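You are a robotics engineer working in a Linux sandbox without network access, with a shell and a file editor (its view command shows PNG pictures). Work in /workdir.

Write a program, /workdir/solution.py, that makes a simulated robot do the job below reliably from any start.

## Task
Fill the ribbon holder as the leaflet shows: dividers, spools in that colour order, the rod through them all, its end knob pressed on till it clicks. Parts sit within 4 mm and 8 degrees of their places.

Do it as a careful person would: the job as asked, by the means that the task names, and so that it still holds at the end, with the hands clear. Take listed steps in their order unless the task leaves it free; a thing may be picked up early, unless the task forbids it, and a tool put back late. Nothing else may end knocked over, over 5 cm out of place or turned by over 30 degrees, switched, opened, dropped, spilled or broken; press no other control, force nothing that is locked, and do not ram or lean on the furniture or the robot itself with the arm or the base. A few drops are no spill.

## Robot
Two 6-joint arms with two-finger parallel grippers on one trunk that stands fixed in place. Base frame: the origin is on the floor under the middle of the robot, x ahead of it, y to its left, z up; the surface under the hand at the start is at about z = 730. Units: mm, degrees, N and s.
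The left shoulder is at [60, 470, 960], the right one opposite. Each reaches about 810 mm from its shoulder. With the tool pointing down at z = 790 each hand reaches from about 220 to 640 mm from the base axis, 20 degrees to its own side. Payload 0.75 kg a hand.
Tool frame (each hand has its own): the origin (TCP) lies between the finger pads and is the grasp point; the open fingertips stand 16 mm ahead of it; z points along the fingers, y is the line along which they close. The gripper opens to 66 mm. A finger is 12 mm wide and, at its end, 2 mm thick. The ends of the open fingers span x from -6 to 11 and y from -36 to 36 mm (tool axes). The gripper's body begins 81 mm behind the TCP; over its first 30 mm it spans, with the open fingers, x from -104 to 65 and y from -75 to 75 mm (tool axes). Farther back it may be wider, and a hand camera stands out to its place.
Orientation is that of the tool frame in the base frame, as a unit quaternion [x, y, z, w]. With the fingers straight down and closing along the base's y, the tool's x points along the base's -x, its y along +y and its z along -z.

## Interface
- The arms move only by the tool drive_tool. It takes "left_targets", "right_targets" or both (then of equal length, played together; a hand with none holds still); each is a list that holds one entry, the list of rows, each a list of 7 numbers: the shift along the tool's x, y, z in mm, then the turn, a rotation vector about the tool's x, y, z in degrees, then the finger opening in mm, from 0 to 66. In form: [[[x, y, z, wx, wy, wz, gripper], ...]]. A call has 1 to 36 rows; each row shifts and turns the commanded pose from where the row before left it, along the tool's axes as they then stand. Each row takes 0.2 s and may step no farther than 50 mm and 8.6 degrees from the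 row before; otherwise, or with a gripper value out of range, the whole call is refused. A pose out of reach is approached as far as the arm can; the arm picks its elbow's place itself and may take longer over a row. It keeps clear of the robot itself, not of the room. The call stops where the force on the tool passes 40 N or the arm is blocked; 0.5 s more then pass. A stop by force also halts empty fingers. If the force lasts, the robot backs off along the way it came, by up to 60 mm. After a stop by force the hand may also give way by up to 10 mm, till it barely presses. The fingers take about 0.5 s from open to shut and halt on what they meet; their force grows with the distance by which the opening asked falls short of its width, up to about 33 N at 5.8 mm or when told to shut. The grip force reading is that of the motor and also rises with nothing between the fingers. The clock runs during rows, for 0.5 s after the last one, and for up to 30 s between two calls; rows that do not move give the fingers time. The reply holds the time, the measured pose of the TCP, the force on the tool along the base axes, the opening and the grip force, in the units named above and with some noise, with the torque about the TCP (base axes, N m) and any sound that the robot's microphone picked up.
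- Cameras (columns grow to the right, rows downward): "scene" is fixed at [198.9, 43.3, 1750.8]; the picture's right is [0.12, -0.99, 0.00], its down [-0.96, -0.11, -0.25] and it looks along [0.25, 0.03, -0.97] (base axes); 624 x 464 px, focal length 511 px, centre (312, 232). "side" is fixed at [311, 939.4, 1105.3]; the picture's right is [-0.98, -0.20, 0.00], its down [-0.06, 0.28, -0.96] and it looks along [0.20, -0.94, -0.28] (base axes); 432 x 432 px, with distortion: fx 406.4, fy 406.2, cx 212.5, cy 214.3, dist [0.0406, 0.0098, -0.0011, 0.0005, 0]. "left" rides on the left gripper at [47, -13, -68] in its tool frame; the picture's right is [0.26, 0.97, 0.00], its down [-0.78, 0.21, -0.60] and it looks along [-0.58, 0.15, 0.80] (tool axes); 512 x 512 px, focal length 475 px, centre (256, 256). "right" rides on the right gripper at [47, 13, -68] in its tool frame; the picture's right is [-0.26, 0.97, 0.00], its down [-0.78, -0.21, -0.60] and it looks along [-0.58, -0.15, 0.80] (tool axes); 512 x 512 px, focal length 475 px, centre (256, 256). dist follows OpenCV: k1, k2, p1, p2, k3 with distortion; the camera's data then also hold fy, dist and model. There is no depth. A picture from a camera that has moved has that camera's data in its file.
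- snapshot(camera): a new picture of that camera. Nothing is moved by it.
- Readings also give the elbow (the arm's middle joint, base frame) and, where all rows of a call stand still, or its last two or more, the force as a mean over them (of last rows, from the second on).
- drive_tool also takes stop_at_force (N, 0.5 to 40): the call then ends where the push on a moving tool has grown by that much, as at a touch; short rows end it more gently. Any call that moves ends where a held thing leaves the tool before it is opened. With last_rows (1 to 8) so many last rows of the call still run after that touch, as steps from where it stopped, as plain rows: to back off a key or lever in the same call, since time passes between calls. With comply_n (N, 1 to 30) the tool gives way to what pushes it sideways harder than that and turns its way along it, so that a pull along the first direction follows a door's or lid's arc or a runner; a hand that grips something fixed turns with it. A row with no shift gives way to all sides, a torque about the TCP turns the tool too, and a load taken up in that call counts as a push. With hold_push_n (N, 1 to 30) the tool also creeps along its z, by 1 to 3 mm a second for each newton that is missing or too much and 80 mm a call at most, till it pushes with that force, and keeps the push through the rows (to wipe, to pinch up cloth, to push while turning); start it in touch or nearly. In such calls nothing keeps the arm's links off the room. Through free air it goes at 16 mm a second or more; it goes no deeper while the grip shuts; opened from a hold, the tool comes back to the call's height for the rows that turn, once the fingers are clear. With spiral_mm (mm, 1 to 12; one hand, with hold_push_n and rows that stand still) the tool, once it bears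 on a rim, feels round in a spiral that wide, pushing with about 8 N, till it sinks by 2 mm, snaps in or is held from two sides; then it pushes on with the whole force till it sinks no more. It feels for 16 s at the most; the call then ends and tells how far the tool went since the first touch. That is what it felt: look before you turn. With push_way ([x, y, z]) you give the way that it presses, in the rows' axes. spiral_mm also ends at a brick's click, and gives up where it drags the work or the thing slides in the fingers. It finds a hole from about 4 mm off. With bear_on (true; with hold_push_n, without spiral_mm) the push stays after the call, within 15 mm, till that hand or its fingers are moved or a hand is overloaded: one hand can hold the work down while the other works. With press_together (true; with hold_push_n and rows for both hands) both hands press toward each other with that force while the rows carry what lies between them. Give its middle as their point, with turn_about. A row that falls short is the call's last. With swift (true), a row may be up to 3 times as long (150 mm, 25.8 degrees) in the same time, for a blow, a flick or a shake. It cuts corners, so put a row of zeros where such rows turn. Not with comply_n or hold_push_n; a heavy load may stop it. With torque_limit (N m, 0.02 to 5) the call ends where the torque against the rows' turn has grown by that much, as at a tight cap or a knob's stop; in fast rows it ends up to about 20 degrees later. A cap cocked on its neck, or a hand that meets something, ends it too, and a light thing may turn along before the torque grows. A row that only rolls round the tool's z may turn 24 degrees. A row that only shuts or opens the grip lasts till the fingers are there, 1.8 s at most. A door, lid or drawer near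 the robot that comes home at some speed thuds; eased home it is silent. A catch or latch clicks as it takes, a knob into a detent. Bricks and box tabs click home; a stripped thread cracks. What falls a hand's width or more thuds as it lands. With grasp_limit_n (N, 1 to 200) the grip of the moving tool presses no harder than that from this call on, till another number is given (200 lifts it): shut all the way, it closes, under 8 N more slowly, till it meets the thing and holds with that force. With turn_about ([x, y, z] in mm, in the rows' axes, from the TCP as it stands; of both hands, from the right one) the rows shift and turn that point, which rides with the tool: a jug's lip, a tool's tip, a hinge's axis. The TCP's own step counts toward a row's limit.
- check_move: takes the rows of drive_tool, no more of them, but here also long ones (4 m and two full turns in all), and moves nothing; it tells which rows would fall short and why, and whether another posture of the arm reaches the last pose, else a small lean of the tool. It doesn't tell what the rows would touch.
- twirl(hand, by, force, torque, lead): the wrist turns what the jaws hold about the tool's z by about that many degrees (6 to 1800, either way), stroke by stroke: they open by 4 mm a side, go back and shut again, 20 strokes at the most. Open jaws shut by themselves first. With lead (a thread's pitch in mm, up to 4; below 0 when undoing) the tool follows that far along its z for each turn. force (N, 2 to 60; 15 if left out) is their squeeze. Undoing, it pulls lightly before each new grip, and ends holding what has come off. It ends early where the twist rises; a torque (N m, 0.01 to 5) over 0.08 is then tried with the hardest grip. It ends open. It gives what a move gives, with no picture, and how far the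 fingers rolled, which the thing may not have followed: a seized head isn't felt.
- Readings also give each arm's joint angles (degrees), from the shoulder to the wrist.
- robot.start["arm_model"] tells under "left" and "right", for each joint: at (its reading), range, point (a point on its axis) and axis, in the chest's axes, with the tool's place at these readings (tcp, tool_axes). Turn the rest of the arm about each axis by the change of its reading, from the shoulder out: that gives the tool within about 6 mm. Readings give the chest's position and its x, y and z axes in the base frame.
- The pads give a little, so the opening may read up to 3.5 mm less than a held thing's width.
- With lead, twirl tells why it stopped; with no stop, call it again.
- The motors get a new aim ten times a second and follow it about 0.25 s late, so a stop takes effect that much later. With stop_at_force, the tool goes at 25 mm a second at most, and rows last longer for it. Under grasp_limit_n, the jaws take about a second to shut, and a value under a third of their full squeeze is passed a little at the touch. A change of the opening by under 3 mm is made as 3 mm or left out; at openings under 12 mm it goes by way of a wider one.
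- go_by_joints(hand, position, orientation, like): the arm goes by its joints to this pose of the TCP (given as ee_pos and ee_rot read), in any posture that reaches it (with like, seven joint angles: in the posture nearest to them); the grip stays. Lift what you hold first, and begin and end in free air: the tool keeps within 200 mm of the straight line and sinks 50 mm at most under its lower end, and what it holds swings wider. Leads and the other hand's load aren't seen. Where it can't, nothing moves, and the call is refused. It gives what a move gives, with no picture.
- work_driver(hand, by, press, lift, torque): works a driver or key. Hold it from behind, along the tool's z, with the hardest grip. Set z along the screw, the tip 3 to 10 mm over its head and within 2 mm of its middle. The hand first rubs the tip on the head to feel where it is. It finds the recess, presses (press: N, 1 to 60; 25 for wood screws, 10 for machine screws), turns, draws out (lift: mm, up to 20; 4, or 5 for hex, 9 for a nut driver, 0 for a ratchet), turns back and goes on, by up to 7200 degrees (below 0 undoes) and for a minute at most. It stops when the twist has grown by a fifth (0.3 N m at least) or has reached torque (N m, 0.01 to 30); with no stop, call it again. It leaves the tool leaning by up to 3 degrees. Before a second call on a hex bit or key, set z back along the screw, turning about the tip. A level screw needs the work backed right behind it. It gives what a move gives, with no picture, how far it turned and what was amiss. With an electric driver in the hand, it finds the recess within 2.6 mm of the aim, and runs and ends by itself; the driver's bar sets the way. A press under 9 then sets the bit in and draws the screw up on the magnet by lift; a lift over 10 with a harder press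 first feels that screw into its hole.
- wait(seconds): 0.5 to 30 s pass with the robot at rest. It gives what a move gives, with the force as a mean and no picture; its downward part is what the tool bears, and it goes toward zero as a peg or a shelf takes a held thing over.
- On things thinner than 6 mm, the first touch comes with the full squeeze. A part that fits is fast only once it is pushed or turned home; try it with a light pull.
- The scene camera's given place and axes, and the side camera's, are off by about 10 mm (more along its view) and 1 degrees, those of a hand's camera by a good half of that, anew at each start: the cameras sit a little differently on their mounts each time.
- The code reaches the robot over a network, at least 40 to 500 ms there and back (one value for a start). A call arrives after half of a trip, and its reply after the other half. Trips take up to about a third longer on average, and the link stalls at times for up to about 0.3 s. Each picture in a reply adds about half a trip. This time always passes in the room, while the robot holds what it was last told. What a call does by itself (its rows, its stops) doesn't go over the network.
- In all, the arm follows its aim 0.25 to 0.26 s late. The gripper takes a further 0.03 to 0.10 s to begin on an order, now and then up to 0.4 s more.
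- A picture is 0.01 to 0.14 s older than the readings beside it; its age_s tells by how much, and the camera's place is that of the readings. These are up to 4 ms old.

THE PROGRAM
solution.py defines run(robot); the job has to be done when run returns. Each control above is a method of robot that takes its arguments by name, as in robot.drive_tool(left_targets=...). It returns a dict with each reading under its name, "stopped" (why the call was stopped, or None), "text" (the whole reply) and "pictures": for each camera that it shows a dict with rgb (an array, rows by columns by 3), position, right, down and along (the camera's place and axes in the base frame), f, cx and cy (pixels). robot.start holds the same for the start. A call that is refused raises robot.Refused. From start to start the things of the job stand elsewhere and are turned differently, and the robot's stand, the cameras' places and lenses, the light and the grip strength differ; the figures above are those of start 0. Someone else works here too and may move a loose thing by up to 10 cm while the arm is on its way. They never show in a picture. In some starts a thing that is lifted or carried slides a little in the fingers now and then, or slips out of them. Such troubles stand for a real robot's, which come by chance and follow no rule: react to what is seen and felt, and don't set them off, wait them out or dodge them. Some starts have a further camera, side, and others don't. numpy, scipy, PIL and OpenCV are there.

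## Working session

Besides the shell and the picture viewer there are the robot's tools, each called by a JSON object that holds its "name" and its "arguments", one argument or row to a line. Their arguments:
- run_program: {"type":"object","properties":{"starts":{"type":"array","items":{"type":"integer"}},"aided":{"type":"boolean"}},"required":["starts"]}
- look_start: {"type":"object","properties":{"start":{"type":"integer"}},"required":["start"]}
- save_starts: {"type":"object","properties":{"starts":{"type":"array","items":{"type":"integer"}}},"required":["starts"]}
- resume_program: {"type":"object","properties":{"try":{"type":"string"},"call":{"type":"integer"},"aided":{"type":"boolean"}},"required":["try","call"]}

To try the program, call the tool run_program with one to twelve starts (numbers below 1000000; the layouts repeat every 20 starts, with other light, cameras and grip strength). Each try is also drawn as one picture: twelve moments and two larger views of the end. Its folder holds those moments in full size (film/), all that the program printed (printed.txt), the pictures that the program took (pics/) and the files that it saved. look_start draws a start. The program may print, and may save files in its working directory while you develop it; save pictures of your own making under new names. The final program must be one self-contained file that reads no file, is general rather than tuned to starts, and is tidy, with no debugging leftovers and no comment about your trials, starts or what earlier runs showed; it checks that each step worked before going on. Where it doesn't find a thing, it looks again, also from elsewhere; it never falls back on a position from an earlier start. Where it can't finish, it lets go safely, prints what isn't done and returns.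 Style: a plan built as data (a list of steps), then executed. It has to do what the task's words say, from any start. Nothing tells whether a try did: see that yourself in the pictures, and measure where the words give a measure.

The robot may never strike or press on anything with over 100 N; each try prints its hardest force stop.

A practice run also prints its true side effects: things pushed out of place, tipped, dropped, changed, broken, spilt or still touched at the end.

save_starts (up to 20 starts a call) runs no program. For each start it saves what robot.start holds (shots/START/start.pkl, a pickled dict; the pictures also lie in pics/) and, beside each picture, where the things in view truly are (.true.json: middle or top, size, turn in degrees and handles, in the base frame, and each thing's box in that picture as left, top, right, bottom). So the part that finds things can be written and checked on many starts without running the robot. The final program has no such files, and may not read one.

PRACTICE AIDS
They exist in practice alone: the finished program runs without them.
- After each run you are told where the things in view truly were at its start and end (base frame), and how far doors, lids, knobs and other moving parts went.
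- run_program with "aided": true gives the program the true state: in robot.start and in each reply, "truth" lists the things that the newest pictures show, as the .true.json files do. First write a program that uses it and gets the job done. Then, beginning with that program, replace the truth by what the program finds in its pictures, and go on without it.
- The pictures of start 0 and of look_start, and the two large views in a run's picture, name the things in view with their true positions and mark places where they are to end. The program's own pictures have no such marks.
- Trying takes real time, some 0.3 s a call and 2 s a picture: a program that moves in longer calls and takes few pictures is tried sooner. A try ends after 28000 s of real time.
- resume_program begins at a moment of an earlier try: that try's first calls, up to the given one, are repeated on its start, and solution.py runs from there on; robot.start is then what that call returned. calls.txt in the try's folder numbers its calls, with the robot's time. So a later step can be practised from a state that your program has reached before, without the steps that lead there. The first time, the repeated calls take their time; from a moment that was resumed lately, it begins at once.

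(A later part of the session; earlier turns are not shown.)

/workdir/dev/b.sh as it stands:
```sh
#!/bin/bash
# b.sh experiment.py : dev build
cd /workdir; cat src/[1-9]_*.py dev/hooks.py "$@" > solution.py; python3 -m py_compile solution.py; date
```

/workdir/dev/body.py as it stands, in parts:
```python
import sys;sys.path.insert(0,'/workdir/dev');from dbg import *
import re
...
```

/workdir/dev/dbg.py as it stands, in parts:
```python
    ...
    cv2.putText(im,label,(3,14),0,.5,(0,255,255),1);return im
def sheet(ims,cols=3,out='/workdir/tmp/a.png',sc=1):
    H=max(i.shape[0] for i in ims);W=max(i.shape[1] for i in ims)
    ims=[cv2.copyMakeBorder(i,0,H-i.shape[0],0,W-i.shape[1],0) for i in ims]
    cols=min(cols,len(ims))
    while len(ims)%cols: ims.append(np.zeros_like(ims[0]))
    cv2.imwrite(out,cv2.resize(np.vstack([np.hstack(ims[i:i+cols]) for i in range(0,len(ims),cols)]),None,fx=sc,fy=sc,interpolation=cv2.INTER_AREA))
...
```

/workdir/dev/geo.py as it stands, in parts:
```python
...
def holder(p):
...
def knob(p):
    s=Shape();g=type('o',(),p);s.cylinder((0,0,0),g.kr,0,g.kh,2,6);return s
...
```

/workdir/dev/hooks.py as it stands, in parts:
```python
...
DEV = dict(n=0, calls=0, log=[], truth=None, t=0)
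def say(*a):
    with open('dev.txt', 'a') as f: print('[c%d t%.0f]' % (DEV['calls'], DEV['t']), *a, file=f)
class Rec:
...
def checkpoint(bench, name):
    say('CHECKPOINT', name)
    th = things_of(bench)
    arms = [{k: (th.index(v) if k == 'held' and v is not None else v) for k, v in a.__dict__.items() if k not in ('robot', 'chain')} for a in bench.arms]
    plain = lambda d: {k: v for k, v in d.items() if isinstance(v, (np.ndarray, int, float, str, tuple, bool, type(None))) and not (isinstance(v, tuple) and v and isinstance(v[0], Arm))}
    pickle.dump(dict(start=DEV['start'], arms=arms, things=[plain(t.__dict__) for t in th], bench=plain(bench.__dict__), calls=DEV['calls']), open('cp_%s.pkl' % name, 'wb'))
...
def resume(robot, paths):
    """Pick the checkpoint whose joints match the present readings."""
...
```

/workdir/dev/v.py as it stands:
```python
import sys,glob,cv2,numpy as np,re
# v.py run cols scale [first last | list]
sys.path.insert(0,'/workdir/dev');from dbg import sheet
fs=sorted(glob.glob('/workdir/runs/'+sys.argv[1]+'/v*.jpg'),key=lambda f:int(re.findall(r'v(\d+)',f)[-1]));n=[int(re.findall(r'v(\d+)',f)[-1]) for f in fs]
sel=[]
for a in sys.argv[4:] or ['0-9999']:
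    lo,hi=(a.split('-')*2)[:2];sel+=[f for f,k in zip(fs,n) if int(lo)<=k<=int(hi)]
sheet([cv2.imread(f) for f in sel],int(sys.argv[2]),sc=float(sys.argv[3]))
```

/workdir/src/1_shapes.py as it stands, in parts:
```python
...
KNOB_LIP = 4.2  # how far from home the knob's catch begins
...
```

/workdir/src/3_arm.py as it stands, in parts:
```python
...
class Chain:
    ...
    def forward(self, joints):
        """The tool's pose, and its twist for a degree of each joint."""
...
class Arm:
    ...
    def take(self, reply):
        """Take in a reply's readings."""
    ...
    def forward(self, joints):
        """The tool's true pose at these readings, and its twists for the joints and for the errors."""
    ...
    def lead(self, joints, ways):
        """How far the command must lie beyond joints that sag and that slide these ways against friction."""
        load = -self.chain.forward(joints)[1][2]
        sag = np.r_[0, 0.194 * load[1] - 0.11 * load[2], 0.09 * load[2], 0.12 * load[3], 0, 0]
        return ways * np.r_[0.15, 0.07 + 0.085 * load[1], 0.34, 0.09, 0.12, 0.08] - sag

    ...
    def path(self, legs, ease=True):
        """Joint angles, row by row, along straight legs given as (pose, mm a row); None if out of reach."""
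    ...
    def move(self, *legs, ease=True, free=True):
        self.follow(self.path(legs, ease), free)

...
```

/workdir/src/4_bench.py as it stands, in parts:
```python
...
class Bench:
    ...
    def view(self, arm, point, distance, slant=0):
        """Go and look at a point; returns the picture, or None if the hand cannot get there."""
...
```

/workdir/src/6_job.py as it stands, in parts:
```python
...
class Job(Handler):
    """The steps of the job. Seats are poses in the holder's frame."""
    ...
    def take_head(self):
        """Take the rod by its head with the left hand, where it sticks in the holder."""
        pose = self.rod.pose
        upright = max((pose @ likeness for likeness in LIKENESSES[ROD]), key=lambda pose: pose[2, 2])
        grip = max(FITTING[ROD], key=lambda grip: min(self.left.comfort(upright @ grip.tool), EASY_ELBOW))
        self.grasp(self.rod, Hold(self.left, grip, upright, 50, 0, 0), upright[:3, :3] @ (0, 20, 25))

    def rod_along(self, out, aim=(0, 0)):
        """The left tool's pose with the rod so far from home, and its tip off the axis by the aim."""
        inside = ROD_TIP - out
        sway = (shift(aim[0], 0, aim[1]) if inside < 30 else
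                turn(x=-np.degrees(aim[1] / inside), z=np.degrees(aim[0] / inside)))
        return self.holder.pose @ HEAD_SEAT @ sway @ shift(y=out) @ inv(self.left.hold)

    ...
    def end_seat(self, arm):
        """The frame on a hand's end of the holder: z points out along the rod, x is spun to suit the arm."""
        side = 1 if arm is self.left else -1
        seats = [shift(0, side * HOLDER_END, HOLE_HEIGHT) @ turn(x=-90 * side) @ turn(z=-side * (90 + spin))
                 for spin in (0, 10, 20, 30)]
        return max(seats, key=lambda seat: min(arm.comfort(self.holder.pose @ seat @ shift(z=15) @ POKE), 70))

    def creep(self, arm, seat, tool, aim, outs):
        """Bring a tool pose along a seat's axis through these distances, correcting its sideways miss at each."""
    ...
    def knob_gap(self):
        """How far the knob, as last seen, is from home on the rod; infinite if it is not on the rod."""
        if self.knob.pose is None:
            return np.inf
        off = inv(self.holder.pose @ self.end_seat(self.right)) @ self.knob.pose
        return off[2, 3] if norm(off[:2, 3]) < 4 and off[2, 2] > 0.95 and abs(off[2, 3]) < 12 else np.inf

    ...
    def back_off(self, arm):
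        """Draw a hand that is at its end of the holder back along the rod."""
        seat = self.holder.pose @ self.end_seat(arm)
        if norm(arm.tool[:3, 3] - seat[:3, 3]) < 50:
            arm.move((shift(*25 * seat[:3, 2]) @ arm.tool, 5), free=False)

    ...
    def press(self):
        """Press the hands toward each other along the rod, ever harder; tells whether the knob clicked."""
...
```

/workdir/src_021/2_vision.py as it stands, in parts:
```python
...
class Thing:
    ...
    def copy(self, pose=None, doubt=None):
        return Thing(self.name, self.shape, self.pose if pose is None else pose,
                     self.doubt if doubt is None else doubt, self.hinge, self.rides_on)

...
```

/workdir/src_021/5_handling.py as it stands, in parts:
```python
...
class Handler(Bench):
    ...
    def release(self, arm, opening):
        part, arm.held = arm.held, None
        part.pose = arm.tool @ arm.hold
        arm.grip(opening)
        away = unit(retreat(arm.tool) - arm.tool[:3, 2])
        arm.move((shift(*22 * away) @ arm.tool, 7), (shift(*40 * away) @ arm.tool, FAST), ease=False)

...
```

```bash
cd /workdir; for s in 14 12 6; do echo == $s; awk '/CHECKPOINT thread_rod/{f=1} f' runs/025_start$s/dev.txt | grep -v -E 'TEXT|look|creep [23]|miss|CHECK' | cut -c1-170 | head -45; done
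```

```text
== 14
[c77 t113] route knob right width 22 open 50 ease 70 tool [-117.3   -5.9   18.3   18.3   31.7  -58.1] grip [ 5.4  0.  18.3  0.  35.   0. ] spot None
[c87 t137]   gap 20.9 24.4 [-0.3 -0.3 -0.5  0.2  0.1 -0.1]
[c98 t171]   end rod [-0.4  0.5  1.1]
[c108 t184]   creep 19.0 [0 0] [-0.1 -0.2 19.5] trim [ 0.3 -0.3] [-4.9  3.5  2.8]
[c114 t190]   creep 17.0 [0. 0.] [ 0.4  0.1 17.1] trim [ 0.7 -0.8] [-6.1 -3.3  3.5]
[c116 t192]   creep 14.5 [0. 0.] [-0.4  0.9 14.1] trim [ 1.  -0.7] [-4.2 -2.9  2.8]
[c117 t194]   creep 5.2 [0. 0.] [-0.8  0.3  5.7] trim [ 0.7 -0.1] [-5.3 -4.3  3. ]
[c117 t194]   KNOB [0. 0.] out 5.4 [ 1.5 -0.2 -0.3 -0.1 -0.2  0.2]
[c121 t199]   end knob [-0.7  0.2  6.3]
[c132 t212]   PRESS 6  [ 0.7 -0.9 -0.  -0.1 -0.4 -0.2] [ 0.3  0.6 -0.1 -0.1  0.2 -0.3] closed 1.5 [ 5.   3.2 -3.3] [ 0.1 -5.8 -1.8]
[c135 t214]   PRESS 10  [-0.3 -0.2  0.5 -0.1 -0.4 -0.2] [ 0.3  0.1  0.5  0.1  0.4 -0.2] closed 0.3 [ 2.5  8.1 -2.8] [-0.8 -8.9 -2.7]
[c136 t216]   PRESS 14  [-1.7 -0.8  0.8 -0.1  0.4 -0.2] [ 0.5  0.5  1.4  0.2 -0.4  0.3] closed 1.3 [-3.7 14.4 -1.6] [  0.9 -12.6  -2.6]
[c137 t217]   PRESS 19  [-0.4 -1.   1.1  0.   0.1 -0.1] [ 1.4  0.8  2.1  0.2 -0.1 -0.3] closed 1.8 [-3.3 19.5 -1.3] [ -0.2 -16.8  -2.3]
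[c140 t220]   PRESS 24  [ 0.6 -1.7  1.8 -0.1 -0.4 -0.2] [ 2.4  0.7  2.1  0.1 -0.  -0.6] closed 2.5 [-4.5 24.9 -0.4] [ -1.5 -22.4  -1.1]
[c144 t225]   PRESS 28  [ 1.7 -1.5  2.4 -0.2 -0.6 -0.1] [ 4.3 -0.4  3.2  0.2 -0.5 -0.4] closed 1.1 [-0.8  1.5 -1.5] [ 0.7 -0.6 -1.4]
[c148 t231]   PRESS 32  [ 1.5 -1.4  2.6 -0.2 -0.5 -0.2] [ 6.   1.6  6.8  0.6 -0.4 -0.6] closed 3.1 [-0.7  1.8 -1.2] [-0.6 -1.2 -0.4]
[c149 t232]   eased [ 2.  -1.3  2.9 -0.2 -0.6 -0.1] [ 5.6  1.1  6.2  0.5 -0.7 -0.5]
[c154 t239] SEATED knob 4.130803900594913 46 0.7113805 holder [ 4.  -3.3  0.8  0.   0.   2.7]
[c154 t239] TROUBLE press the knob on till it clicks the knob did not click home
[c161 t259] find_holder [ 1.9 -3.9  0.8  0.   0.   3.9] 0.8196737
[c166 t273]   end rod [-0.5 -0.1  1.9]
[c176 t285]   creep 19.0 [0 0] [-0.3  0.4 19.8] trim [ 0.5 -0.5] [-4.8  4.   3.9]
[c181 t297]   end knob [-0.6  0.1  4.7]
[c192 t310]   PRESS 6  [ 1.4 -1.8 -1.2  0.  -0.2 -0.1] [-0.6  1.   0.  -0.1  0.1 -0.1] closed 2.9 [ 3.7  2.5 -4.1] [ 1.2 -3.2 -2.4]
[c195 t313]   PRESS 10  [ 0.5 -0.1  0.3  0.  -0.4  0. ] [ 0.9  0.5  1.2  0.2 -0.1 -0.3] closed 0.6 [-0.9  9.7 -1.9] [ 5.4 -7.3 -3.2]
[c196 t314]   PRESS 14  [-0.9 -0.3  0.1  0.1  0.2 -0.1] [ 0.7  0.4  1.3  0.2 -0.2 -0.2] closed 0.6 [-2.5 12.9 -3.8] [ -0.9 -11.8  -1.9]
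[c197 t316]   PRESS 19  [-1.3 -1.2  1.3 -0.1 -0.2 -0.5] [ 0.6  0.   1.4 -0.1  0.4 -0.3] closed 1.1 [-2.  18.2 -2.3] [ -2.2 -18.6  -0.6]
[c200 t318]   PRESS 24  [ 0.3 -1.3  2.  -0.2 -0.3 -0.2] [ 1.2 -0.8  1.2 -0.3 -0.   0.2] closed 0.4 [-4.5 25.3 -1.2] [  1.5 -23.5  -2. ]
[c204 t324]   PRESS 28  [-0.  -1.4  2.3 -0.2 -0.3 -0.3] [ 2.3 -1.8  1.6 -0.  -0.5  0.2] closed -0.5 [-1.9  0.1 -2. ] [ 0.8  0.  -1.1]
[c208 t329]   PRESS 32  [-0.4 -1.8  3.1 -0.4  0.1 -0.4] [ 4.5 -2.2  3.7  0.2 -0.3  0. ] closed -0.7 [ 0.5 -0.7 -2.5] [-2.6 -0.1 -1.2]
[c212 t334]   PRESS 36  [-0.6 -3.   4.  -0.4  0.1 -0.4] [ 8.5 -1.   7.2  0.8 -0.7 -0.5] closed 1.6 [-0.4  0.1 -1.4] [-1.  -0.2 -0.9]
[c213 t336]   eased [ 0.3 -3.3  4.2 -0.5 -0.5 -0.6] [ 7.  -1.9  5.   0.4 -0.6 -0.5]
[c218 t343] SEATED knob 2.355322617125722 46 0.8043478 holder [ 4.6 -6.4  0.8  0.   0.   7.3]
[c218 t343] TROUBLE press the knob on till it clicks the knob did not click home
== 12
[c75 t100] route knob left width 22 open 50 ease 70 tool [-90.2 105.4  19.8   0.  -10.    0. ] grip [ -1.8   0.   19.8   0.  -10.    0. ] spot (array([-178., -150.,    0.
[c83 t118]   gap 20.7 33.2 [ 1.1 -0.3  0.1 -0.1  0.2 -0.1]
[c87 t127]   lower 2.0 [-0.5 -0.2  3.5  0.1 -0.1  0.1] [-1.8  4.6  2. ]
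[c88 t128]   lower -1.0 [-0.9  0.1 -0.3  0.1  0.  -0.1] [-2.4  2.2  4.5]
[c89 t129]   lower -4.8 [-0.6 -0.2 -0.4  0.1  0.  -0.2] [-7.1 10.1  8.3]
[c93 t133]   stands [-0.3  0.2  0.   0.   0.  -0. ]
[c93 t133] route knob right width 22 open 50 ease 54 tool [-183.  -153.5   18.3   42.5   15.4 -134.8] grip [ 5.4  0.  18.3  0.  35.   0. ] spot None
[c101 t155] TROUBLE press the knob on till it clicks the knob is not where it was expected
[c106 t169] find_holder [ 0.5  0.3  0.8  0.   0.  -0.3] 0.8628562
[c108 t175] LOCATE knob [-177.5 -149.7   15. ] [-177.9 -149.7   -0.     0.     0.   -60. ] 43 0.91 0.0
[c108 t175] route knob right width 22 open 34 ease 39 tool [-178.8 -155.1   18.3   30.4   25.5  -96.5] grip [ 5.4  0.  18.3  0.  35.   0. ] spot None
[c120 t202]   gap 20.4 33.2 [-1.6  0.4 -0.4 -0.1 -0.4  0.1]
[c131 t236]   end rod [-0.6 -0.6  0.7]
[c141 t247]   creep 19.0 [0 0] [ 0.3  0.2 19.1] trim [-0.1  0.4] [ 4.2  0.  -1.1]
[c147 t253]   creep 17.0 [0. 0.] [-1.2  1.1 17.8] trim [ 1.6 -1.1] [-6.4 -7.2  4.9]
[c149 t254]   creep 14.5 [0. 0.] [-0.1  0.4 14.7] trim [ 0.7 -0.3] [-7.  -7.2  4.8]
[c150 t256]   creep 5.2 [0. 0.] [-0.5 -0.7  5.9] trim [ 0.7 -0. ] [-7.8 -7.3  4.1]
[c150 t256]   KNOB [0. 0.] out 5.8 [-0.8 -0.1 -0.3  0.1  0.1  0.1]
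[c154 t260]   end knob [-1.1 -0.5  5.2]
[c165 t271]   PRESS 6  [ 0.6 -0.1  0.3 -0.1 -0.4  0. ] [ 0.1  0.2  0.   0.   0.3 -0.1] closed 0.3 [ 1.5  4.9 -0.6] [-2.3 -7.9 -0.8]
[c168 t273]   PRESS 10  [-0.4  0.2 -0.1  0.1  0.  -0.1] [ 1.2  0.6  2.   0.4 -0.2 -0.1] closed 0.4 [-2.5  8.8 -0.6] [ 6.2 -3.4 -4.5]
[c169 t274]   PRESS 14  [-0.  -0.6  0.9 -0.1 -0.4 -0.2] [ 1.2  0.   1.8  0.3  0.2 -0.3] closed 0.7 [-2.9 14.6 -0.2] [ 4.7 -8.8 -3.9]
[c170 t276]   PRESS 19  [-0.3 -1.6  1.3 -0.4 -0.1 -0.3] [ 0.4 -1.3  0.  -0.5  0.4 -0.2] closed 0.4 [-1.3 16.5 -0.7] [  0.3 -18.9  -2.4]
[c175 t279]   PRESS 24  [-0.1 -2.   0.8 -0.1  0.1  0. ] [ 2.3 -0.7  2.8  0.1 -0.2  0. ] closed 1.3 [ 0.  -0.6 -0.8] [-1.8 -1.  -1.3]
[c179 t284]   PRESS 28 snap [-0.3 -1.4  0.2  0.1  0.  -0.1] [ 3.8  1.4  7.8  0.6 -0.8  0.2] closed 2.9 [-1.9  0.2 -0.5] [ 1.4  1.8 -2. ]
[c180 t286]   eased [ 0.  -1.3  0.3  0.1 -0.1 -0.1] [ 3.5  2.1  8.1  0.9 -0.6  0. ]
[c185 t292] SEATED knob 5.624585149861886 51 0.64705884 holder [ 5.5  2.4  0.8  0.   0.  -0. ]
[c185 t292] TROUBLE press the knob on till it clicks the knob did not click home
== 6
[c71 t94] route knob right width 22 open 50 ease 70 tool [-145.4  -26.8   18.3   48.3    8.5 -153.3] grip [ 5.4  0.  18.3  0.  35.   0. ] spot None
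[c82 t119]   gap 20.6 28.7 [ 1.5 -0.  -0.8  0.1  0.2  0. ]
[c92 t146]   end rod [-0.4  0.3  0.9]
[c102 t156]   creep 19.0 [0 0] [ 0.8  1.8 20.9] trim [-0.2  0.4] [ 7.1 -1.2 -5.7]
[c108 t163]   creep 17.0 [0. 0.] [ 0.3 -1.  17.6] trim [-0.2  0.5] [-6.  -3.9  3.7]
[c110 t164]   creep 14.5 [0. 0.] [-0.4  1.4 15.4] trim [-0.  -0.2] [-3.5 -1.8  0.1]
[c111 t166]   creep 5.2 [0. 0.] [ 0.7 -1.1  5.8] trim [-0.4  0.8] [-7.5 -5.3  2.5]
[c111 t166]   KNOB [0. 0.] out 5.6 [-0.7 -0.3  1.2 -0.  -0.1  0.2]
[c115 t170]   end knob [-0.6 -0.9  5.6]
[c126 t181]   PRESS 6  [ 0.3 -1.6  1.9 -0.1 -0.2  0.1] [-0.7  1.3  0.   0.1  0.4 -0.4] closed 2.9 [ 1.7  4.2 -0.6] [-2.8 -5.6 -0.8]
[c129 t183]   PRESS 10  [ 0.  -0.4  0.4 -0.2  0.2  0.1] [ 0.5  0.4  0.9  0.  -0.1  0.1] closed 0.8 [-0.5  7.8 -1.8] [ 3.8 -7.2 -3.4]
[c130 t184]   PRESS 14  [ 0.4 -0.8  0.8 -0.3 -0.1  0. ] [ 1.   1.1  2.2  0.3  0.  -0.3] closed 1.8 [ 0.5 11.9 -2.3] [ -0.4 -11.3  -1.6]
[c131 t186]   PRESS 19  [ 0.5 -1.   0.9 -0.1 -0.2 -0.2] [ 1.7  1.6  3.   0.5  0.  -0.3] closed 2.6 [ 0.8 17.1 -2.1] [ -0.9 -16.5  -0.5]
[c134 t187]   PRESS 24  [ 0.6 -2.   1.5 -0.2 -0.2 -0. ] [ 1.5  2.4  3.2  0.5 -0.  -0.3] closed 4.4 [-0.2 20.5 -1. ] [  2.8 -20.2  -0.3]
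[c140 t193]   PRESS 28 snap [ 1.2 -1.2  2.3 -0.1  0.1  0.3] [ 3.7  2.8  8.2  1.  -0.9 -0.1] closed 4.0 [-1.6  1.2 -0.4] [ 2.5 -0.1 -0.8]
[c141 t195]   eased [ 1.9 -0.8  2.2 -0.1 -0.1  0.2] [ 2.6  1.8  6.3  0.7 -0.8 -0.2]
[c146 t201] SEATED knob 3.4863320487262115 45 0.98994505 holder [ 1.3  1.3  0.8  0.   0.  -0.3]
```

```bash
cd /workdir; for s in 14 12 6; do echo == $s; grep -E 'heard|stopped in' runs/025_start$s/dev.txt | grep -v 'TEXT None ..stops' | cut -c1-150; done; grep -h -o "heard: [a-z ]*" runs/0*/dev.txt | sort | uniq -c; ls runs/025_start14/pics | tail -12;  python3 dev/v.py 025_start12 4 0.7 154 185 101
```

```text
== 14
[c142 t223]   TEXT stopped in row 4 (right hand): the arm was blocked (hand on something outside); the commanded pose is now the measured one ['stoppe
[c146 t229]   TEXT stopped in row 4 (right hand): the arm was blocked (hand on something outside); the commanded pose is now the measured one ['stoppe
[c202 t322]   TEXT stopped in row 4 (right hand): the arm was blocked (hand on something outside); the commanded pose is now the measured one ['stoppe
[c206 t327]   TEXT stopped in row 4 (right hand): the arm was blocked (hand on something outside); the commanded pose is now the measured one ['stoppe
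[c210 t332]   TEXT stopped in row 4 (right hand): the arm was blocked (hand on something outside); the commanded pose is now the measured one ['stoppe
== 12
[c173 t278]   TEXT stopped in row 4 (right hand): the arm was blocked (hand on something outside); the commanded pose is now the measured one ['stoppe
[c177 t282]   TEXT stopped in row 4 (left hand): the arm was blocked (hand on something outside); the commanded pose is now the measured one ['heard: 
== 6
[c135 t188]   TEXT stopped in row 1 (right hand): the arm was blocked (hand on something outside); the commanded pose is now the measured one ['stoppe
[c138 t192]   TEXT stopped in row 4 (right hand): the arm was blocked (hand on something outside); the commanded pose is now the measured one ['heard:
      1 heard: pop
      7 heard: snap
223_right.json
223_right.png
226_left.json
226_left.png
227_right.json
227_right.png
231_left.json
231_left.png
232_right.json
232_right.png
253_right.json
253_right.png
```

```bash
cd /workdir; ls runs/025_start14/pics | grep png | tr '\n' ' '; python3 - <<'EOF'
import sys;sys.path.insert(0,'/workdir/dev');from dbg import *
fs=sorted(glob.glob('/workdir/runs/025_start14/pics/*.png'))
ims=[]
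for f in fs[-6:]:
    im=cv2.imread(f)[::-1,::-1].copy();im=(255*(im/255)**.7).astype(np.uint8);cv2.putText(im,os.path.basename(f),(3,18),0,.6,(0,255,255),2);ims.append(im)
a=cv2.imread('/workdir/tmp/a.png')
sheet(ims,3,sc=.8,out='/workdir/tmp/b.png')
EOF
```

```text
000_left.png 000_right.png 000_scene.png 000_side.png 008_scene.png 011_left.png 016_right.png 023_left.png 026_left.png 032_left.png 034_left.png 036_left.png 039_left.png 041_left.png 044_left.png 046_left.png 048_left.png 051_left.png 053_left.png 056_left.png 058_left.png 060_left.png 063_left.png 065_left.png 067_left.png 070_left.png 072_left.png 075_left.png 077_left.png 079_left.png 082_left.png 084_left.png 087_left.png 089_left.png 094_left.png 102_right.png 104_right.png 114_right.png 119_left.png 121_left.png 124_left.png 128_left.png 131_left.png 134_right.png 137_right.png 140_right.png 147_right.png 150_right.png 154_right.png 157_right.png 160_left.png 161_right.png 166_left.png 167_right.png 183_right.png 191_scene.png 194_left.png 196_left.png 200_left.png 203_left.png 206_left.png 211_right.png 213_right.png 216_right.png 219_right.png 223_right.png 226_left.png 227_right.png 231_left.png 232_right.png 253_right.png 
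```

View /workdir/tmp/b.png

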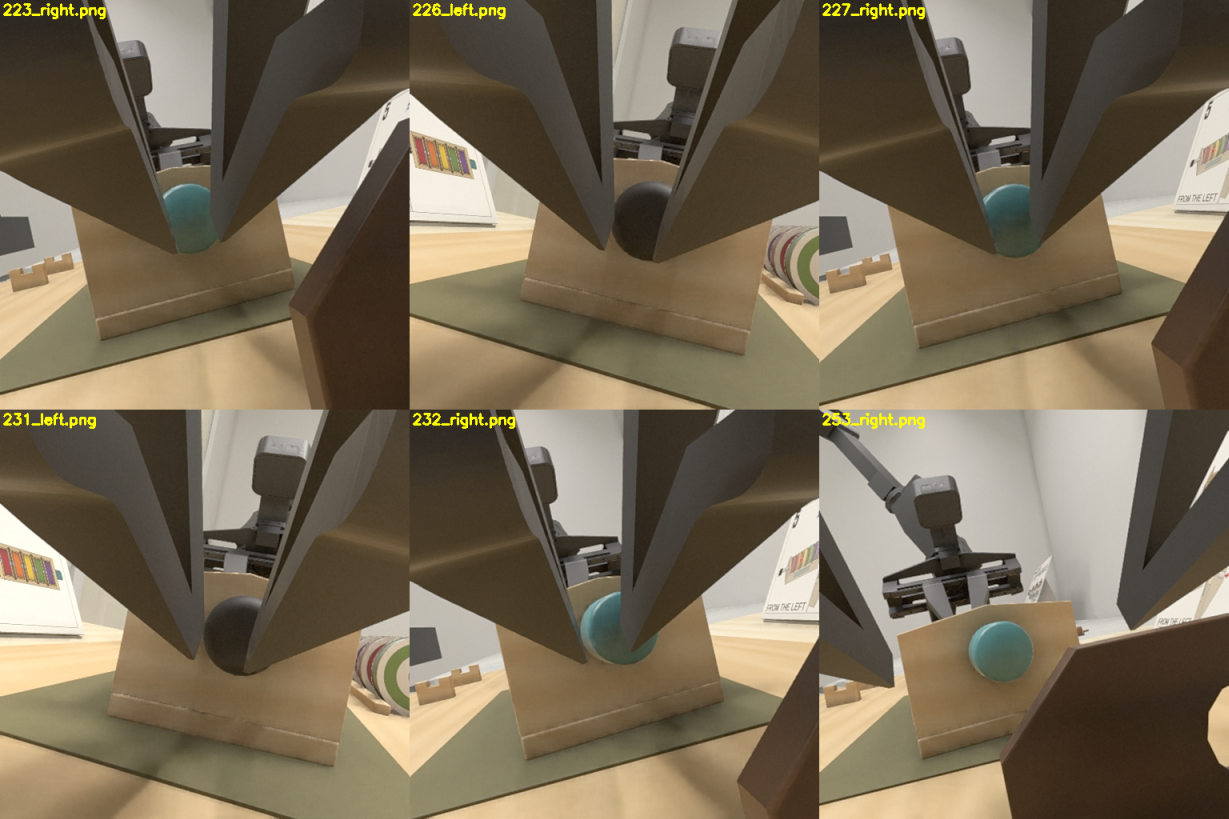

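View /workdir/tmp/a.png

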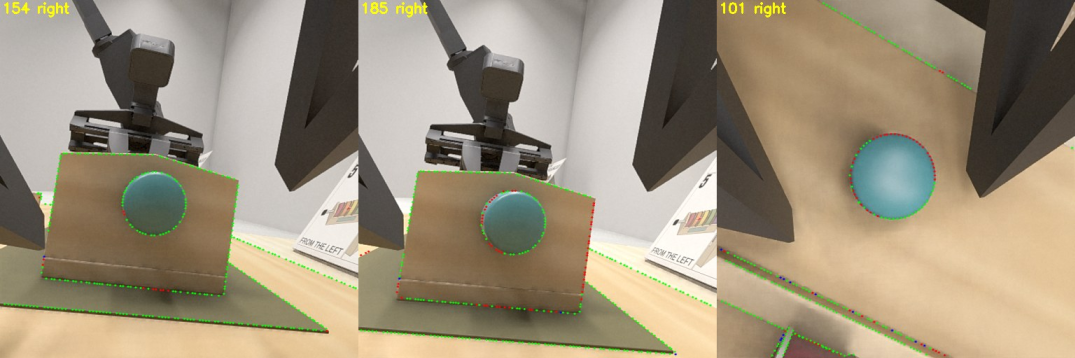

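```bash
cd /workdir; grep CHECKPOINT runs/025_start14/dev.txt; cat > dev/press_log.py <<'EOF'

_push = Job.push
def push(self, poses, force, *a, **k):
    if not hasattr(self, 'q0'): self.q0 = [arm.joints for arm in self.arms]
    heard = _push(self, poses, force, *a, **k)
    for arm, q0, way in zip(self.arms, self.q0, (-1, 1)):
        J = arm.chain.forward(arm.joints)[1]
        read = -(np.degrees(arm.force @ J[:3]) / 1000 + np.array(arm.reply[arm.side + '_torque']) @ J[3:])
        want = np.degrees(way * force @ arm.forward(arm.joints)[1][:3]) / 1000
        with np.printoptions(precision=2): say('    J', arm.side[0], '%.0f' % norm(force), 'dq', arm.joints - q0, 'c-q', arm.command - arm.joints - arm.lead(arm.joints, 0), 'read', read, 'want', want, arm.gap)
    return heard
Job.push = push
EOF
cat > dev/e15.py <<'EOF'

def run(robot):
    robot = Rec(robot)
    job = resume(robot, ['025_start14/cp_both.pkl']); left, right = job.arms; seat = job.end_seat(right)
    job.back_off(left); job.take_head()
    left.move((job.rod_along(-1), 3), free=False)
    out = job.creep(right, seat, lambda: inv(right.hold), (0, 0), (26, 23, 20, 17, 14.5, KNOB_LIP + 1)); left.take(right.reply)
    checkpoint(job, 'gripped')
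    say('clicked', job.press())
    job.release(left, 36); job.release(right, 36)
    job.knob.pose, job.knob.rides_on = job.holder.pose @ seat, 'holder'; job.knob.doubt = np.r_[1, 2, 1, 1, 0, 1]; DEV['keep'] = 1
    job.view(right, job.knob.pose[:3, 3], 130); say('gap', job.knob_gap())
EOF
dev/b.sh dev/press_log.py dev/e15.py; grep -n "" runs/025_start14/calls.txt | sed -n '106,110p'
```

```text
[c13 t26] CHECKPOINT get_ready
[c77 t113] CHECKPOINT thread_rod
[c108 t184] CHECKPOINT both
[c119 t196] CHECKPOINT started
[c176 t285] CHECKPOINT started
[c224 t363] CHECKPOINT stand_clear
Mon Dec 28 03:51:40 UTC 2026
106:106 181.5 s drive_tool
107:107 181.7 s snapshot
108:108 183.6 s drive_tool
109:109 183.8 s snapshot
110:110 185.7 s drive_tool
```

{"name": "resume_program", "arguments": {
  "try": "025_start14",
  "call": 108,
  "aided": true
}}

```text
start 14: the program ran to its end; ended at 263 s after 48 calls; force stops 0; side effects: none; picture: runs/026_start14/film.png
truly, at the start (base frame, mm): ribbon spool middle [330.0, -125.0, 765.0], turned 0.0 degrees; ribbon spool middle [330.0, -281.0, 765.0], turned 0.0 degrees; ribbon spool middle [330.0, -229.0, 765.0], turned 0.0 degrees; ribbon spool middle [330.0, -73.0, 765.0], turned 0.0 degrees; ribbon spool middle [330.0, -177.0, 765.0], turned 0.0 degrees; divider middle [480.0, -168.0, 759.0], turned -90.0 degrees; divider middle [480.0, -208.0, 759.0], turned -90.0 degrees; divider middle [480.0, -248.0, 759.0], turned -90.0 degrees; divider middle [480.0, -288.0, 759.0], turned -90.0 degrees; spool rod middle [310.0, 224.0, 757.0], turned -179.0 degrees; end knob middle [320.0, 21.0, 748.0], turned 38.0 degrees; ribbon holder middle [440.0, 22.0, 767.0], turned -90.0 degrees; ribbon work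 board middle [400.0, 22.0, 744.0], turned -90.0 degrees; ribbon holder leaflet middle [741.0, 42.0, 863.0], turned -97.0 degrees
truly, at the end (base frame, mm): ribbon spool middle [340.0, -168.0, 766.0], turned 180.0 degrees; ribbon spool middle [339.0, -324.0, 766.0], turned 180.0 degrees; ribbon spool middle [339.0, -272.0, 766.0], turned 180.0 degrees; ribbon spool middle [340.0, -116.0, 766.0], turned 180.0 degrees; ribbon spool middle [339.0, -220.0, 766.0], turned 180.0 degrees; divider middle [490.0, -213.0, 760.0], turned -90.0 degrees; divider middle [490.0, -251.0, 759.0], turned -90.0 degrees; divider middle [487.0, -291.0, 759.0], turned -90.0 degrees; divider middle [487.0, -332.0, 759.0], turned -90.0 degrees; spool rod middle [536.0, 103.0, 774.0], turned -180.0 degrees; end knob middle [491.0, -174.0, 750.0], turned 175.0 degrees; ribbon work board middle [408.0, -21.0, 744.0], turned -90.0 degrees; ribbon holder middle [529.0, 63.0, 766.0], turned -92.0 degrees; leaf pane middle [396.0, 508.0, 739.0], turned 0.0 degrees; ribbon holder leaflet middle [741.0, 42.0, 863.0], turned -97.0 degrees; leaf pane middle [502.0, 496.0, 739.0], turned 144.0 degrees
```

```bash
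cd /workdir; cat runs/026_start14/dev.txt | grep -v -E 'TEXT None|look|miss' | cut -c1-220 | tail -62
```

```text
[c108 t184] RESUMED 025_start14/cp_both.pkl
[c115 t196]   gap 20.4 25.3 [-1.   0.7  0.  -0.1 -0.3  0.3]
[c118 t199]   creep 26.0 [0 0] [ 2.4 -1.8 25.5] trim [0. 0.] [ 7.6  2.  -6. ]
[c119 t201]   creep 23.0 [0 0] [-0.7  1.  22.8] trim [ 1.7 -1.3] [ 1.8 -0.5  3. ]
[c121 t203]   creep 20.0 [0 0] [-2.1  0.9 20.1] trim [ 1.1 -0.5] [ 6.5  2.3 -5.6]
[c122 t204]   creep 17.0 [0 0] [-0.2 -0.3 17.6] trim [-0.3  0.1] [-1.  -1.5 -3.5]
[c124 t206]   creep 14.5 [0 0] [ 0.3 -0.7 14.1] trim [-0.5 -0.2] [-6.  -3.4  3.8]
[c125 t208]   creep 5.2 [0 0] [0.3 0.2 6.2] trim [-0.2 -0.7] [-3.8 -3.1  2.1]
[c125 t208] CHECKPOINT gripped
[c126 t209]     J l 6 dq [ 0.05 -0.02 -0.06 -0.26 -0.13  0.06] c-q [ 1.58 -0.28 -0.26  0.85 -0.02 -0.06] read [ 1.93 -1.85 -1.34  0.6   0.07 -0.02] want [ 2.29 -0.61 -1.3   0.68 -0.25  0.  ] 20.2
[c126 t209]     J r 6 dq [ 0.06  0.   -0.07 -0.06 -0.19  0.15] c-q [ 1.58 -0.27 -0.19  0.38  0.45 -0.15] read [ 2.32 -1.31 -0.93  0.27  0.69 -0.05] want [ 2.29 -0.55 -1.07  0.37  0.42  0.  ] 20.7
[c126 t209]   PRESS 6  [ 0.6 -0.2  0.3  0.1 -0.3 -0.1] [ 0.4  0.3 -0.1 -0.1 -0.  -0.1] closed 0.5 [ 1.2  3.8 -3.2] [ 1.5 -4.5 -2.1]
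[c129 t212]     J l 10 dq [-0.01 -0.05 -0.04 -0.16 -0.19 -0.08] c-q [ 2.79 -0.47 -0.56  0.88 -0.2   0.14] read [ 3.21 -2.34 -2.37  0.98 -0.29 -0.08] want [ 3.83 -1.01 -2.16  1.12 -0.41  0.  ] 20.2
[c129 t212]     J r 10 dq [ 0.01 -0.05 -0.04  0.18 -0.13 -0.17] c-q [ 2.77 -0.4  -0.48  0.31  0.38  0.32] read [ 3.72 -2.47 -2.81  0.91  0.84 -0.05] want [ 3.82 -0.9  -1.78  0.62  0.71  0.  ] 20.7
[c129 t212]   PRESS 10  [ 0.5  0.2  0.3 -0.1 -0.1  0. ] [ 0.5  0.   0.8  0.2 -0.2 -0. ] closed -0.2 [ 0.8  7.5 -3. ] [ -0.9 -10.5  -2.6]
[c130 t213]     J l 14 dq [ 0.03 -0.12  0.05 -0.17 -0.26  0.11] c-q [ 3.88 -0.59 -0.85  1.19 -0.18  0.07] read [ 5.03 -3.27 -3.32  1.58 -0.14 -0.04] want [ 5.35 -1.41 -3.03  1.57 -0.58  0.  ] 20.6
[c130 t213]     J r 14 dq [ 0.04 -0.11  0.    0.23 -0.31 -0.07] c-q [ 3.88 -0.47 -0.74  0.21  0.67  0.59] read [ 4.8  -2.46 -3.34  1.17  1.05  0.01] want [ 5.36 -1.27 -2.49  0.86  1.    0.  ] 20.7
[c130 t213]   PRESS 14  [ 0.2  0.1  0.5 -0.1 -0.   0.2] [ 0.8  0.   0.9  0.1 -0.2 -0.2] closed -0.1 [ 1.4 11.5 -4.5] [ -1.5 -13.8  -1.9]
[c131 t215]     J l 19 dq [ 0.12 -0.13 -0.03 -0.37 -0.21  0.04] c-q [ 5.18 -0.73 -1.14  1.77 -0.21  0.11] read [ 6.57 -3.49 -4.41  2.03 -0.71 -0.03] want [ 7.26 -1.92 -4.11  2.13 -0.8   0.  ] 20.6
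[c131 t215]     J r 19 dq [ 0.05 -0.13 -0.04 -0.32 -0.33  0.84] c-q [ 5.26 -0.54 -1.02  0.65  1.01  0.05] read [ 6.5  -3.38 -3.83  1.26  1.52 -0.07] want [ 7.26 -1.72 -3.39  1.19  1.34  0.  ] 20.7
[c131 t215]   PRESS 19  [ 0.  -0.4  0.8 -0.  -0.2 -0.1] [ 0.2 -0.4  0.4 -0.2  0.3 -0.3] closed 0.0 [ 1.  16.3 -3.4] [  0.1 -16.6  -3.6]
[c134 t217]     J l 24 dq [ 0.21 -0.21 -0.1  -0.17  0.04 -0.11] c-q [ 6.44 -0.73 -1.46  2.09 -0.44  0.37] read [ 7.51 -3.66 -5.68  2.79 -1.1   0.18] want [ 9.15 -2.41 -5.19  2.7  -1.01  0.  ] 20.6
[c134 t217]     J r 24 dq [ 0.12 -0.13 -0.22 -0.4   0.21  0.57] c-q [ 6.52 -0.62 -1.08  1.1   0.87 -0.22] read [ 7.2  -3.25 -5.16  1.76  1.45 -0.08] want [ 9.14 -2.16 -4.27  1.52  1.64  0.  ] 20.9
[c134 t217]   PRESS 24  [-0.9 -1.6  2.  -0.2 -0.1 -0.3] [-1.   1.2  2.1  0.2  0.2  0.4] closed 2.8 [-1.1 21.  -2.5] [ -3.4 -21.5  -1.5]
[c135 t219]     J l 3 dq [ 0.14 -0.19 -0.22 -0.29 -0.05  0.09] c-q [ 0.73  0.02  0.01  0.33 -0.16 -0.03] read [ 1.37 -1.34 -0.08  0.32  0.47 -0.05] want [ 1.15 -0.3  -0.65  0.34 -0.13  0.  ] 20.6
[c135 t219]     J r 3 dq [ 0.22 -0.2  -0.29 -0.33 -0.16  0.05] c-q [0.66 0.06 0.09 0.44 0.1  0.11] read [ 0.89  0.35  0.29  0.04 -0.01  0.1 ] want [ 1.15 -0.27 -0.53  0.19  0.21  0.  ] 20.6
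[c136 t221]     J l 28 dq [ 0.2  -0.21 -0.23 -0.3  -0.01  0.  ] c-q [ 7.54 -0.89 -1.59  2.6  -0.44  0.29] read [ 9.12 -5.05 -7.78  3.11 -1.76 -0.01] want [10.7  -2.8  -6.05  3.15 -1.19  0.  ] 20.6
[c136 t221]     J r 28 dq [ 0.25 -0.18 -0.34 -0.25  0.22  0.37] c-q [ 7.48 -0.7  -1.16  1.08  1.06  0.01] read [ 9.06 -3.82 -6.12  2.1   1.85 -0.08] want [10.67 -2.51 -4.98  1.77  1.91  0.  ] 20.7
[c136 t221]   PRESS 28  [ 0.  -1.8  2.5 -0.2 -0.2 -0.3] [-0.9  2.7  3.4  0.4 -0.1  0.5] closed 4.5 [-3.1 26.7 -3.6] [ -3.6 -26.4  -1.7]
[c137 t223]     J l 3 dq [-7.03 -0.04  0.58 -2.92 -0.    0.41] c-q [ 7.9  -0.14 -0.81  2.97 -0.21 -0.35] read [ 0.5   2.53  1.37 -0.3   0.32 -0.1 ] want [ 1.26 -0.26 -0.54  0.35 -0.07  0.  ] 20.6
[c137 t223]     J r 3 dq [-5.63 -0.01  0.5  -0.06 -0.73  1.62] c-q [ 6.51 -0.13 -0.71  0.18  0.67 -1.47] read [-1.17  3.58  1.62 -0.74 -0.64 -0.36] want [ 1.25 -0.23 -0.45  0.16  0.26 -0.  ] 20.6
[c138 t224]     J l 32 dq [-0.83 -0.03  0.58 -0.46 -0.13 -0.29] c-q [ 9.66 -1.24 -2.66  3.13 -0.37  0.61] read [ 3.24 -1.99 -2.27  1.17 -0.39  0.03] want [12.3  -3.23 -6.83  3.63 -1.26  0.  ] 20.6
[c138 t224]     J r 32 dq [-0.74 -0.11  0.2  -0.5   0.31  0.27] c-q [ 9.56 -0.9  -1.91  1.47  1.18  0.14] read [ 1.66 -0.65 -2.89  1.06 -0.15  0.02] want [12.3  -2.85 -5.58  2.01  2.27  0.  ] 20.6
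[c138 t224]   PRESS 32  [ 2.3  8.7 -3.3  0.5  0.3  0.4] [ 2.3 -5.9 -0.1 -0.   0.3 -0.2] closed -14.6 [ 0.8  7.9 -2. ] [-6.  -9.9  2.2]
[c139 t226]     J l 3 dq [-6.36  0.03  0.74 -3.12  0.45  0.11] c-q [ 7.23 -0.22 -0.97  3.17 -0.66 -0.05] read [-0.55  1.65  0.22 -0.34 -0.38 -0.07] want [ 1.24 -0.27 -0.56  0.35 -0.08  0.  ] 20.6
[c139 t226]     J r 3 dq [-5.52 -0.07  0.37 -0.56 -0.67  1.3 ] c-q [ 6.39 -0.07 -0.58  0.67  0.61 -1.15] read [-0.54  3.23  1.77 -0.68 -0.44 -0.28] want [ 1.25 -0.23 -0.45  0.16  0.26 -0.  ] 20.6
[c140 t228]     J l 36 dq [-0.09  0.04  0.43 -0.13 -0.14 -0.03] c-q [10.02 -1.46 -2.76  3.17 -0.41  0.39] read [ 3.32 -1.99 -2.19  1.07 -0.28  0.02] want [13.7  -3.69 -7.81  4.06 -1.47  0.  ] 20.6
[c140 t228]     J r 36 dq [ 0.27 -0.09 -0.34 -0.8   0.53  0.71] c-q [ 9.63 -1.05 -1.58  1.9   1.16 -0.27] read [ 2.49 -1.53 -3.59  1.27  0.09 -0.  ] want [13.64 -3.25 -6.43  2.33  2.4   0.  ] 20.6
[c140 t228]   PRESS 36  [-1.8  2.7 -2.9  0.3  0.5  0.1] [-3.   2.5  2.3  0.2  0.2  0.9] closed -0.2 [ 1.   7.9 -2.3] [ -5.8 -12.1   0.8]
[c141 t229]     J l 3 dq [-6.68  0.19  0.63 -2.58  0.3  -0.56] c-q [ 7.56 -0.38 -0.86  2.63 -0.51  0.62] read [-0.1   2.28  1.16 -0.31  0.12 -0.04] want [ 1.25 -0.26 -0.55  0.35 -0.07  0.  ] 20.6
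[c141 t229]     J r 3 dq [-5.53 -0.1   0.26 -1.16 -0.71  1.69] c-q [ 6.41 -0.04 -0.47  1.27  0.66 -1.54] read [-0.79  3.14  2.5  -0.71 -0.11 -0.17] want [ 1.25 -0.23 -0.45  0.17  0.26 -0.  ] 20.6
[c142 t231]     J l 40 dq [ 0.13  0.22  0.29 -0.12 -0.18  0.5 ] c-q [10.88 -1.8  -2.87  3.53 -0.42 -0.11] read [ 4.86 -3.05 -4.04  1.65 -0.59 -0.1 ] want [15.18 -4.14 -8.73  4.51 -1.67  0.  ] 20.6
[c142 t231]     J r 40 dq [ 0.5  -0.15  0.41 -0.4   0.29  0.32] c-q [10.48 -1.13 -2.54  1.65  1.61  0.16] read [ 3.06 -2.86 -3.59  1.32  0.84  0.01] want [14.99 -3.7  -7.25  2.59  2.71  0.  ] 20.6
[c142 t231]   PRESS 40  [-2.8  0.9 -3.8  0.3  0.7  0.4] [-7.   1.9 -0.6 -0.1  0.5  0.9] closed 0.9 [-1.1 13.3 -3. ] [ -3.1 -11.   -2.5]
[c143 t232]     J l 1 dq [-7.    0.22  0.59 -3.04  0.11  0.08] c-q [ 7.33 -0.3  -0.72  2.89 -0.27 -0.02] read [ 0.21  2.52  1.79 -0.24  0.28  0.04] want [ 0.42 -0.09 -0.18  0.12 -0.02  0.  ] 20.6
[c143 t232]     J r 1 dq [-5.65 -0.09  0.56 -0.45 -0.71  1.23] c-q [ 5.98  0.04 -0.69  0.45  0.56 -1.08] read [-1.17  3.4   2.16 -0.75 -0.51 -0.23] want [ 0.42 -0.08 -0.15  0.05  0.09 -0.  ] 20.6
[c143 t232]   eased [37.9 57.4 -8.2  2.3 -0.2  5.2] [ 34.6 -43.1  -4.1  -0.8   1.1  -6.3]
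[c143 t232] clicked False
[c156 t262] gap 0.0
```

```bash
cd /workdir; grep TEXT runs/026_start14/dev.txt | cut -c1-400 | head; sed -n '125,145p' runs/026_start14/calls.txt | tr '\n' ';'; cat runs/026_start14/printed.txt | head; grep -h -E "TEXT" runs/0*/dev.txt | sed -e 's/^.*TEXT //' -e 's/[0-9.]\+/#/g' | cut -c1-250 | sort | uniq -c | sort -rn | head -12
```

```text
[c137 t223]   TEXT None ['heard: pop']
125 207.9 s drive_tool;126 209.4 s drive_tool;127 209.7 s snapshot;128 210.1 s snapshot;129 211.8 s drive_tool;130 213.4 s drive_tool;131 215.0 s drive_tool;132 215.3 s snapshot;133 215.7 s snapshot;134 217.4 s drive_tool;135 219.0 s drive_tool;136 220.6 s drive_tool;137 222.6 s drive_tool;138 224.4 s drive_tool;139 226.1 s drive_tool;140 227.7 s drive_tool;141 229.3 s drive_tool;142 230.8 s drive_tool;143 232.4 s drive_tool;144 233.6 s drive_tool;145 235.2 s drive_tool;    121 None ['stops so far: #']
     10 stopped in row # (right hand): the arm was blocked; the commanded pose is now the measured one ['stops so far: #', 'stopped in row # (right hand): the arm was blocked; the commanded pose is now the measured one']
      7 stopped in row # (right hand): the arm was blocked (hand on something outside); the commanded pose is now the measured one ['stopped in row # (right hand): the arm was blocked (hand on something outside); the commanded pose is now the measured one']
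      4 stopped in row # (left hand): the force on the tool changed by as much as was asked; the commanded pose now lies on the row's line, as far along as the tool got ["stopped in row # (left hand): the force on the tool changed by as much as was asked; th
      3 None ['the left tool went since the first touch: [-#, -#, -#]']
      2 stopped in row # (right hand): the arm was blocked (hand on something outside); the commanded pose is now the measured one ['stops so far: #', 'stopped in row # (right hand): the arm was blocked (hand on something outside); the commanded pose is now 
      2 stopped in row # (left hand): the arm was blocked; the commanded pose is now the measured one ['stops so far: #', 'stopped in row # (left hand): the arm was blocked; the commanded pose is now the measured one']
      2 stopped in row # (left hand): the arm was blocked (hand on something outside); the commanded pose is now the measured one ['heard: snap', 'stops so far: #', 'stopped in row # (left hand): the arm was blocked (hand on something outside); the commanded
      2 None ['heard: snap']
      1 stopped in row # (right hand): the held thing left the tool; the commanded pose is now the measured one ['stopped in row # (right hand): the held thing left the tool; the commanded pose is now the measured one']
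      1 stopped in row # (right hand): the arm was blocked; the commanded pose is now the measured one ['heard: snap', 'stops so far: #', 'stopped in row # (right hand): the arm was blocked; the commanded pose is now the measured one']
      1 stopped in row # (right hand): the arm was blocked (hand on something outside); the commanded pose is now the measured one ['heard: snap', 'stopped in row # (right hand): the arm was blocked (hand on something outside); the commanded pose is now the 
```

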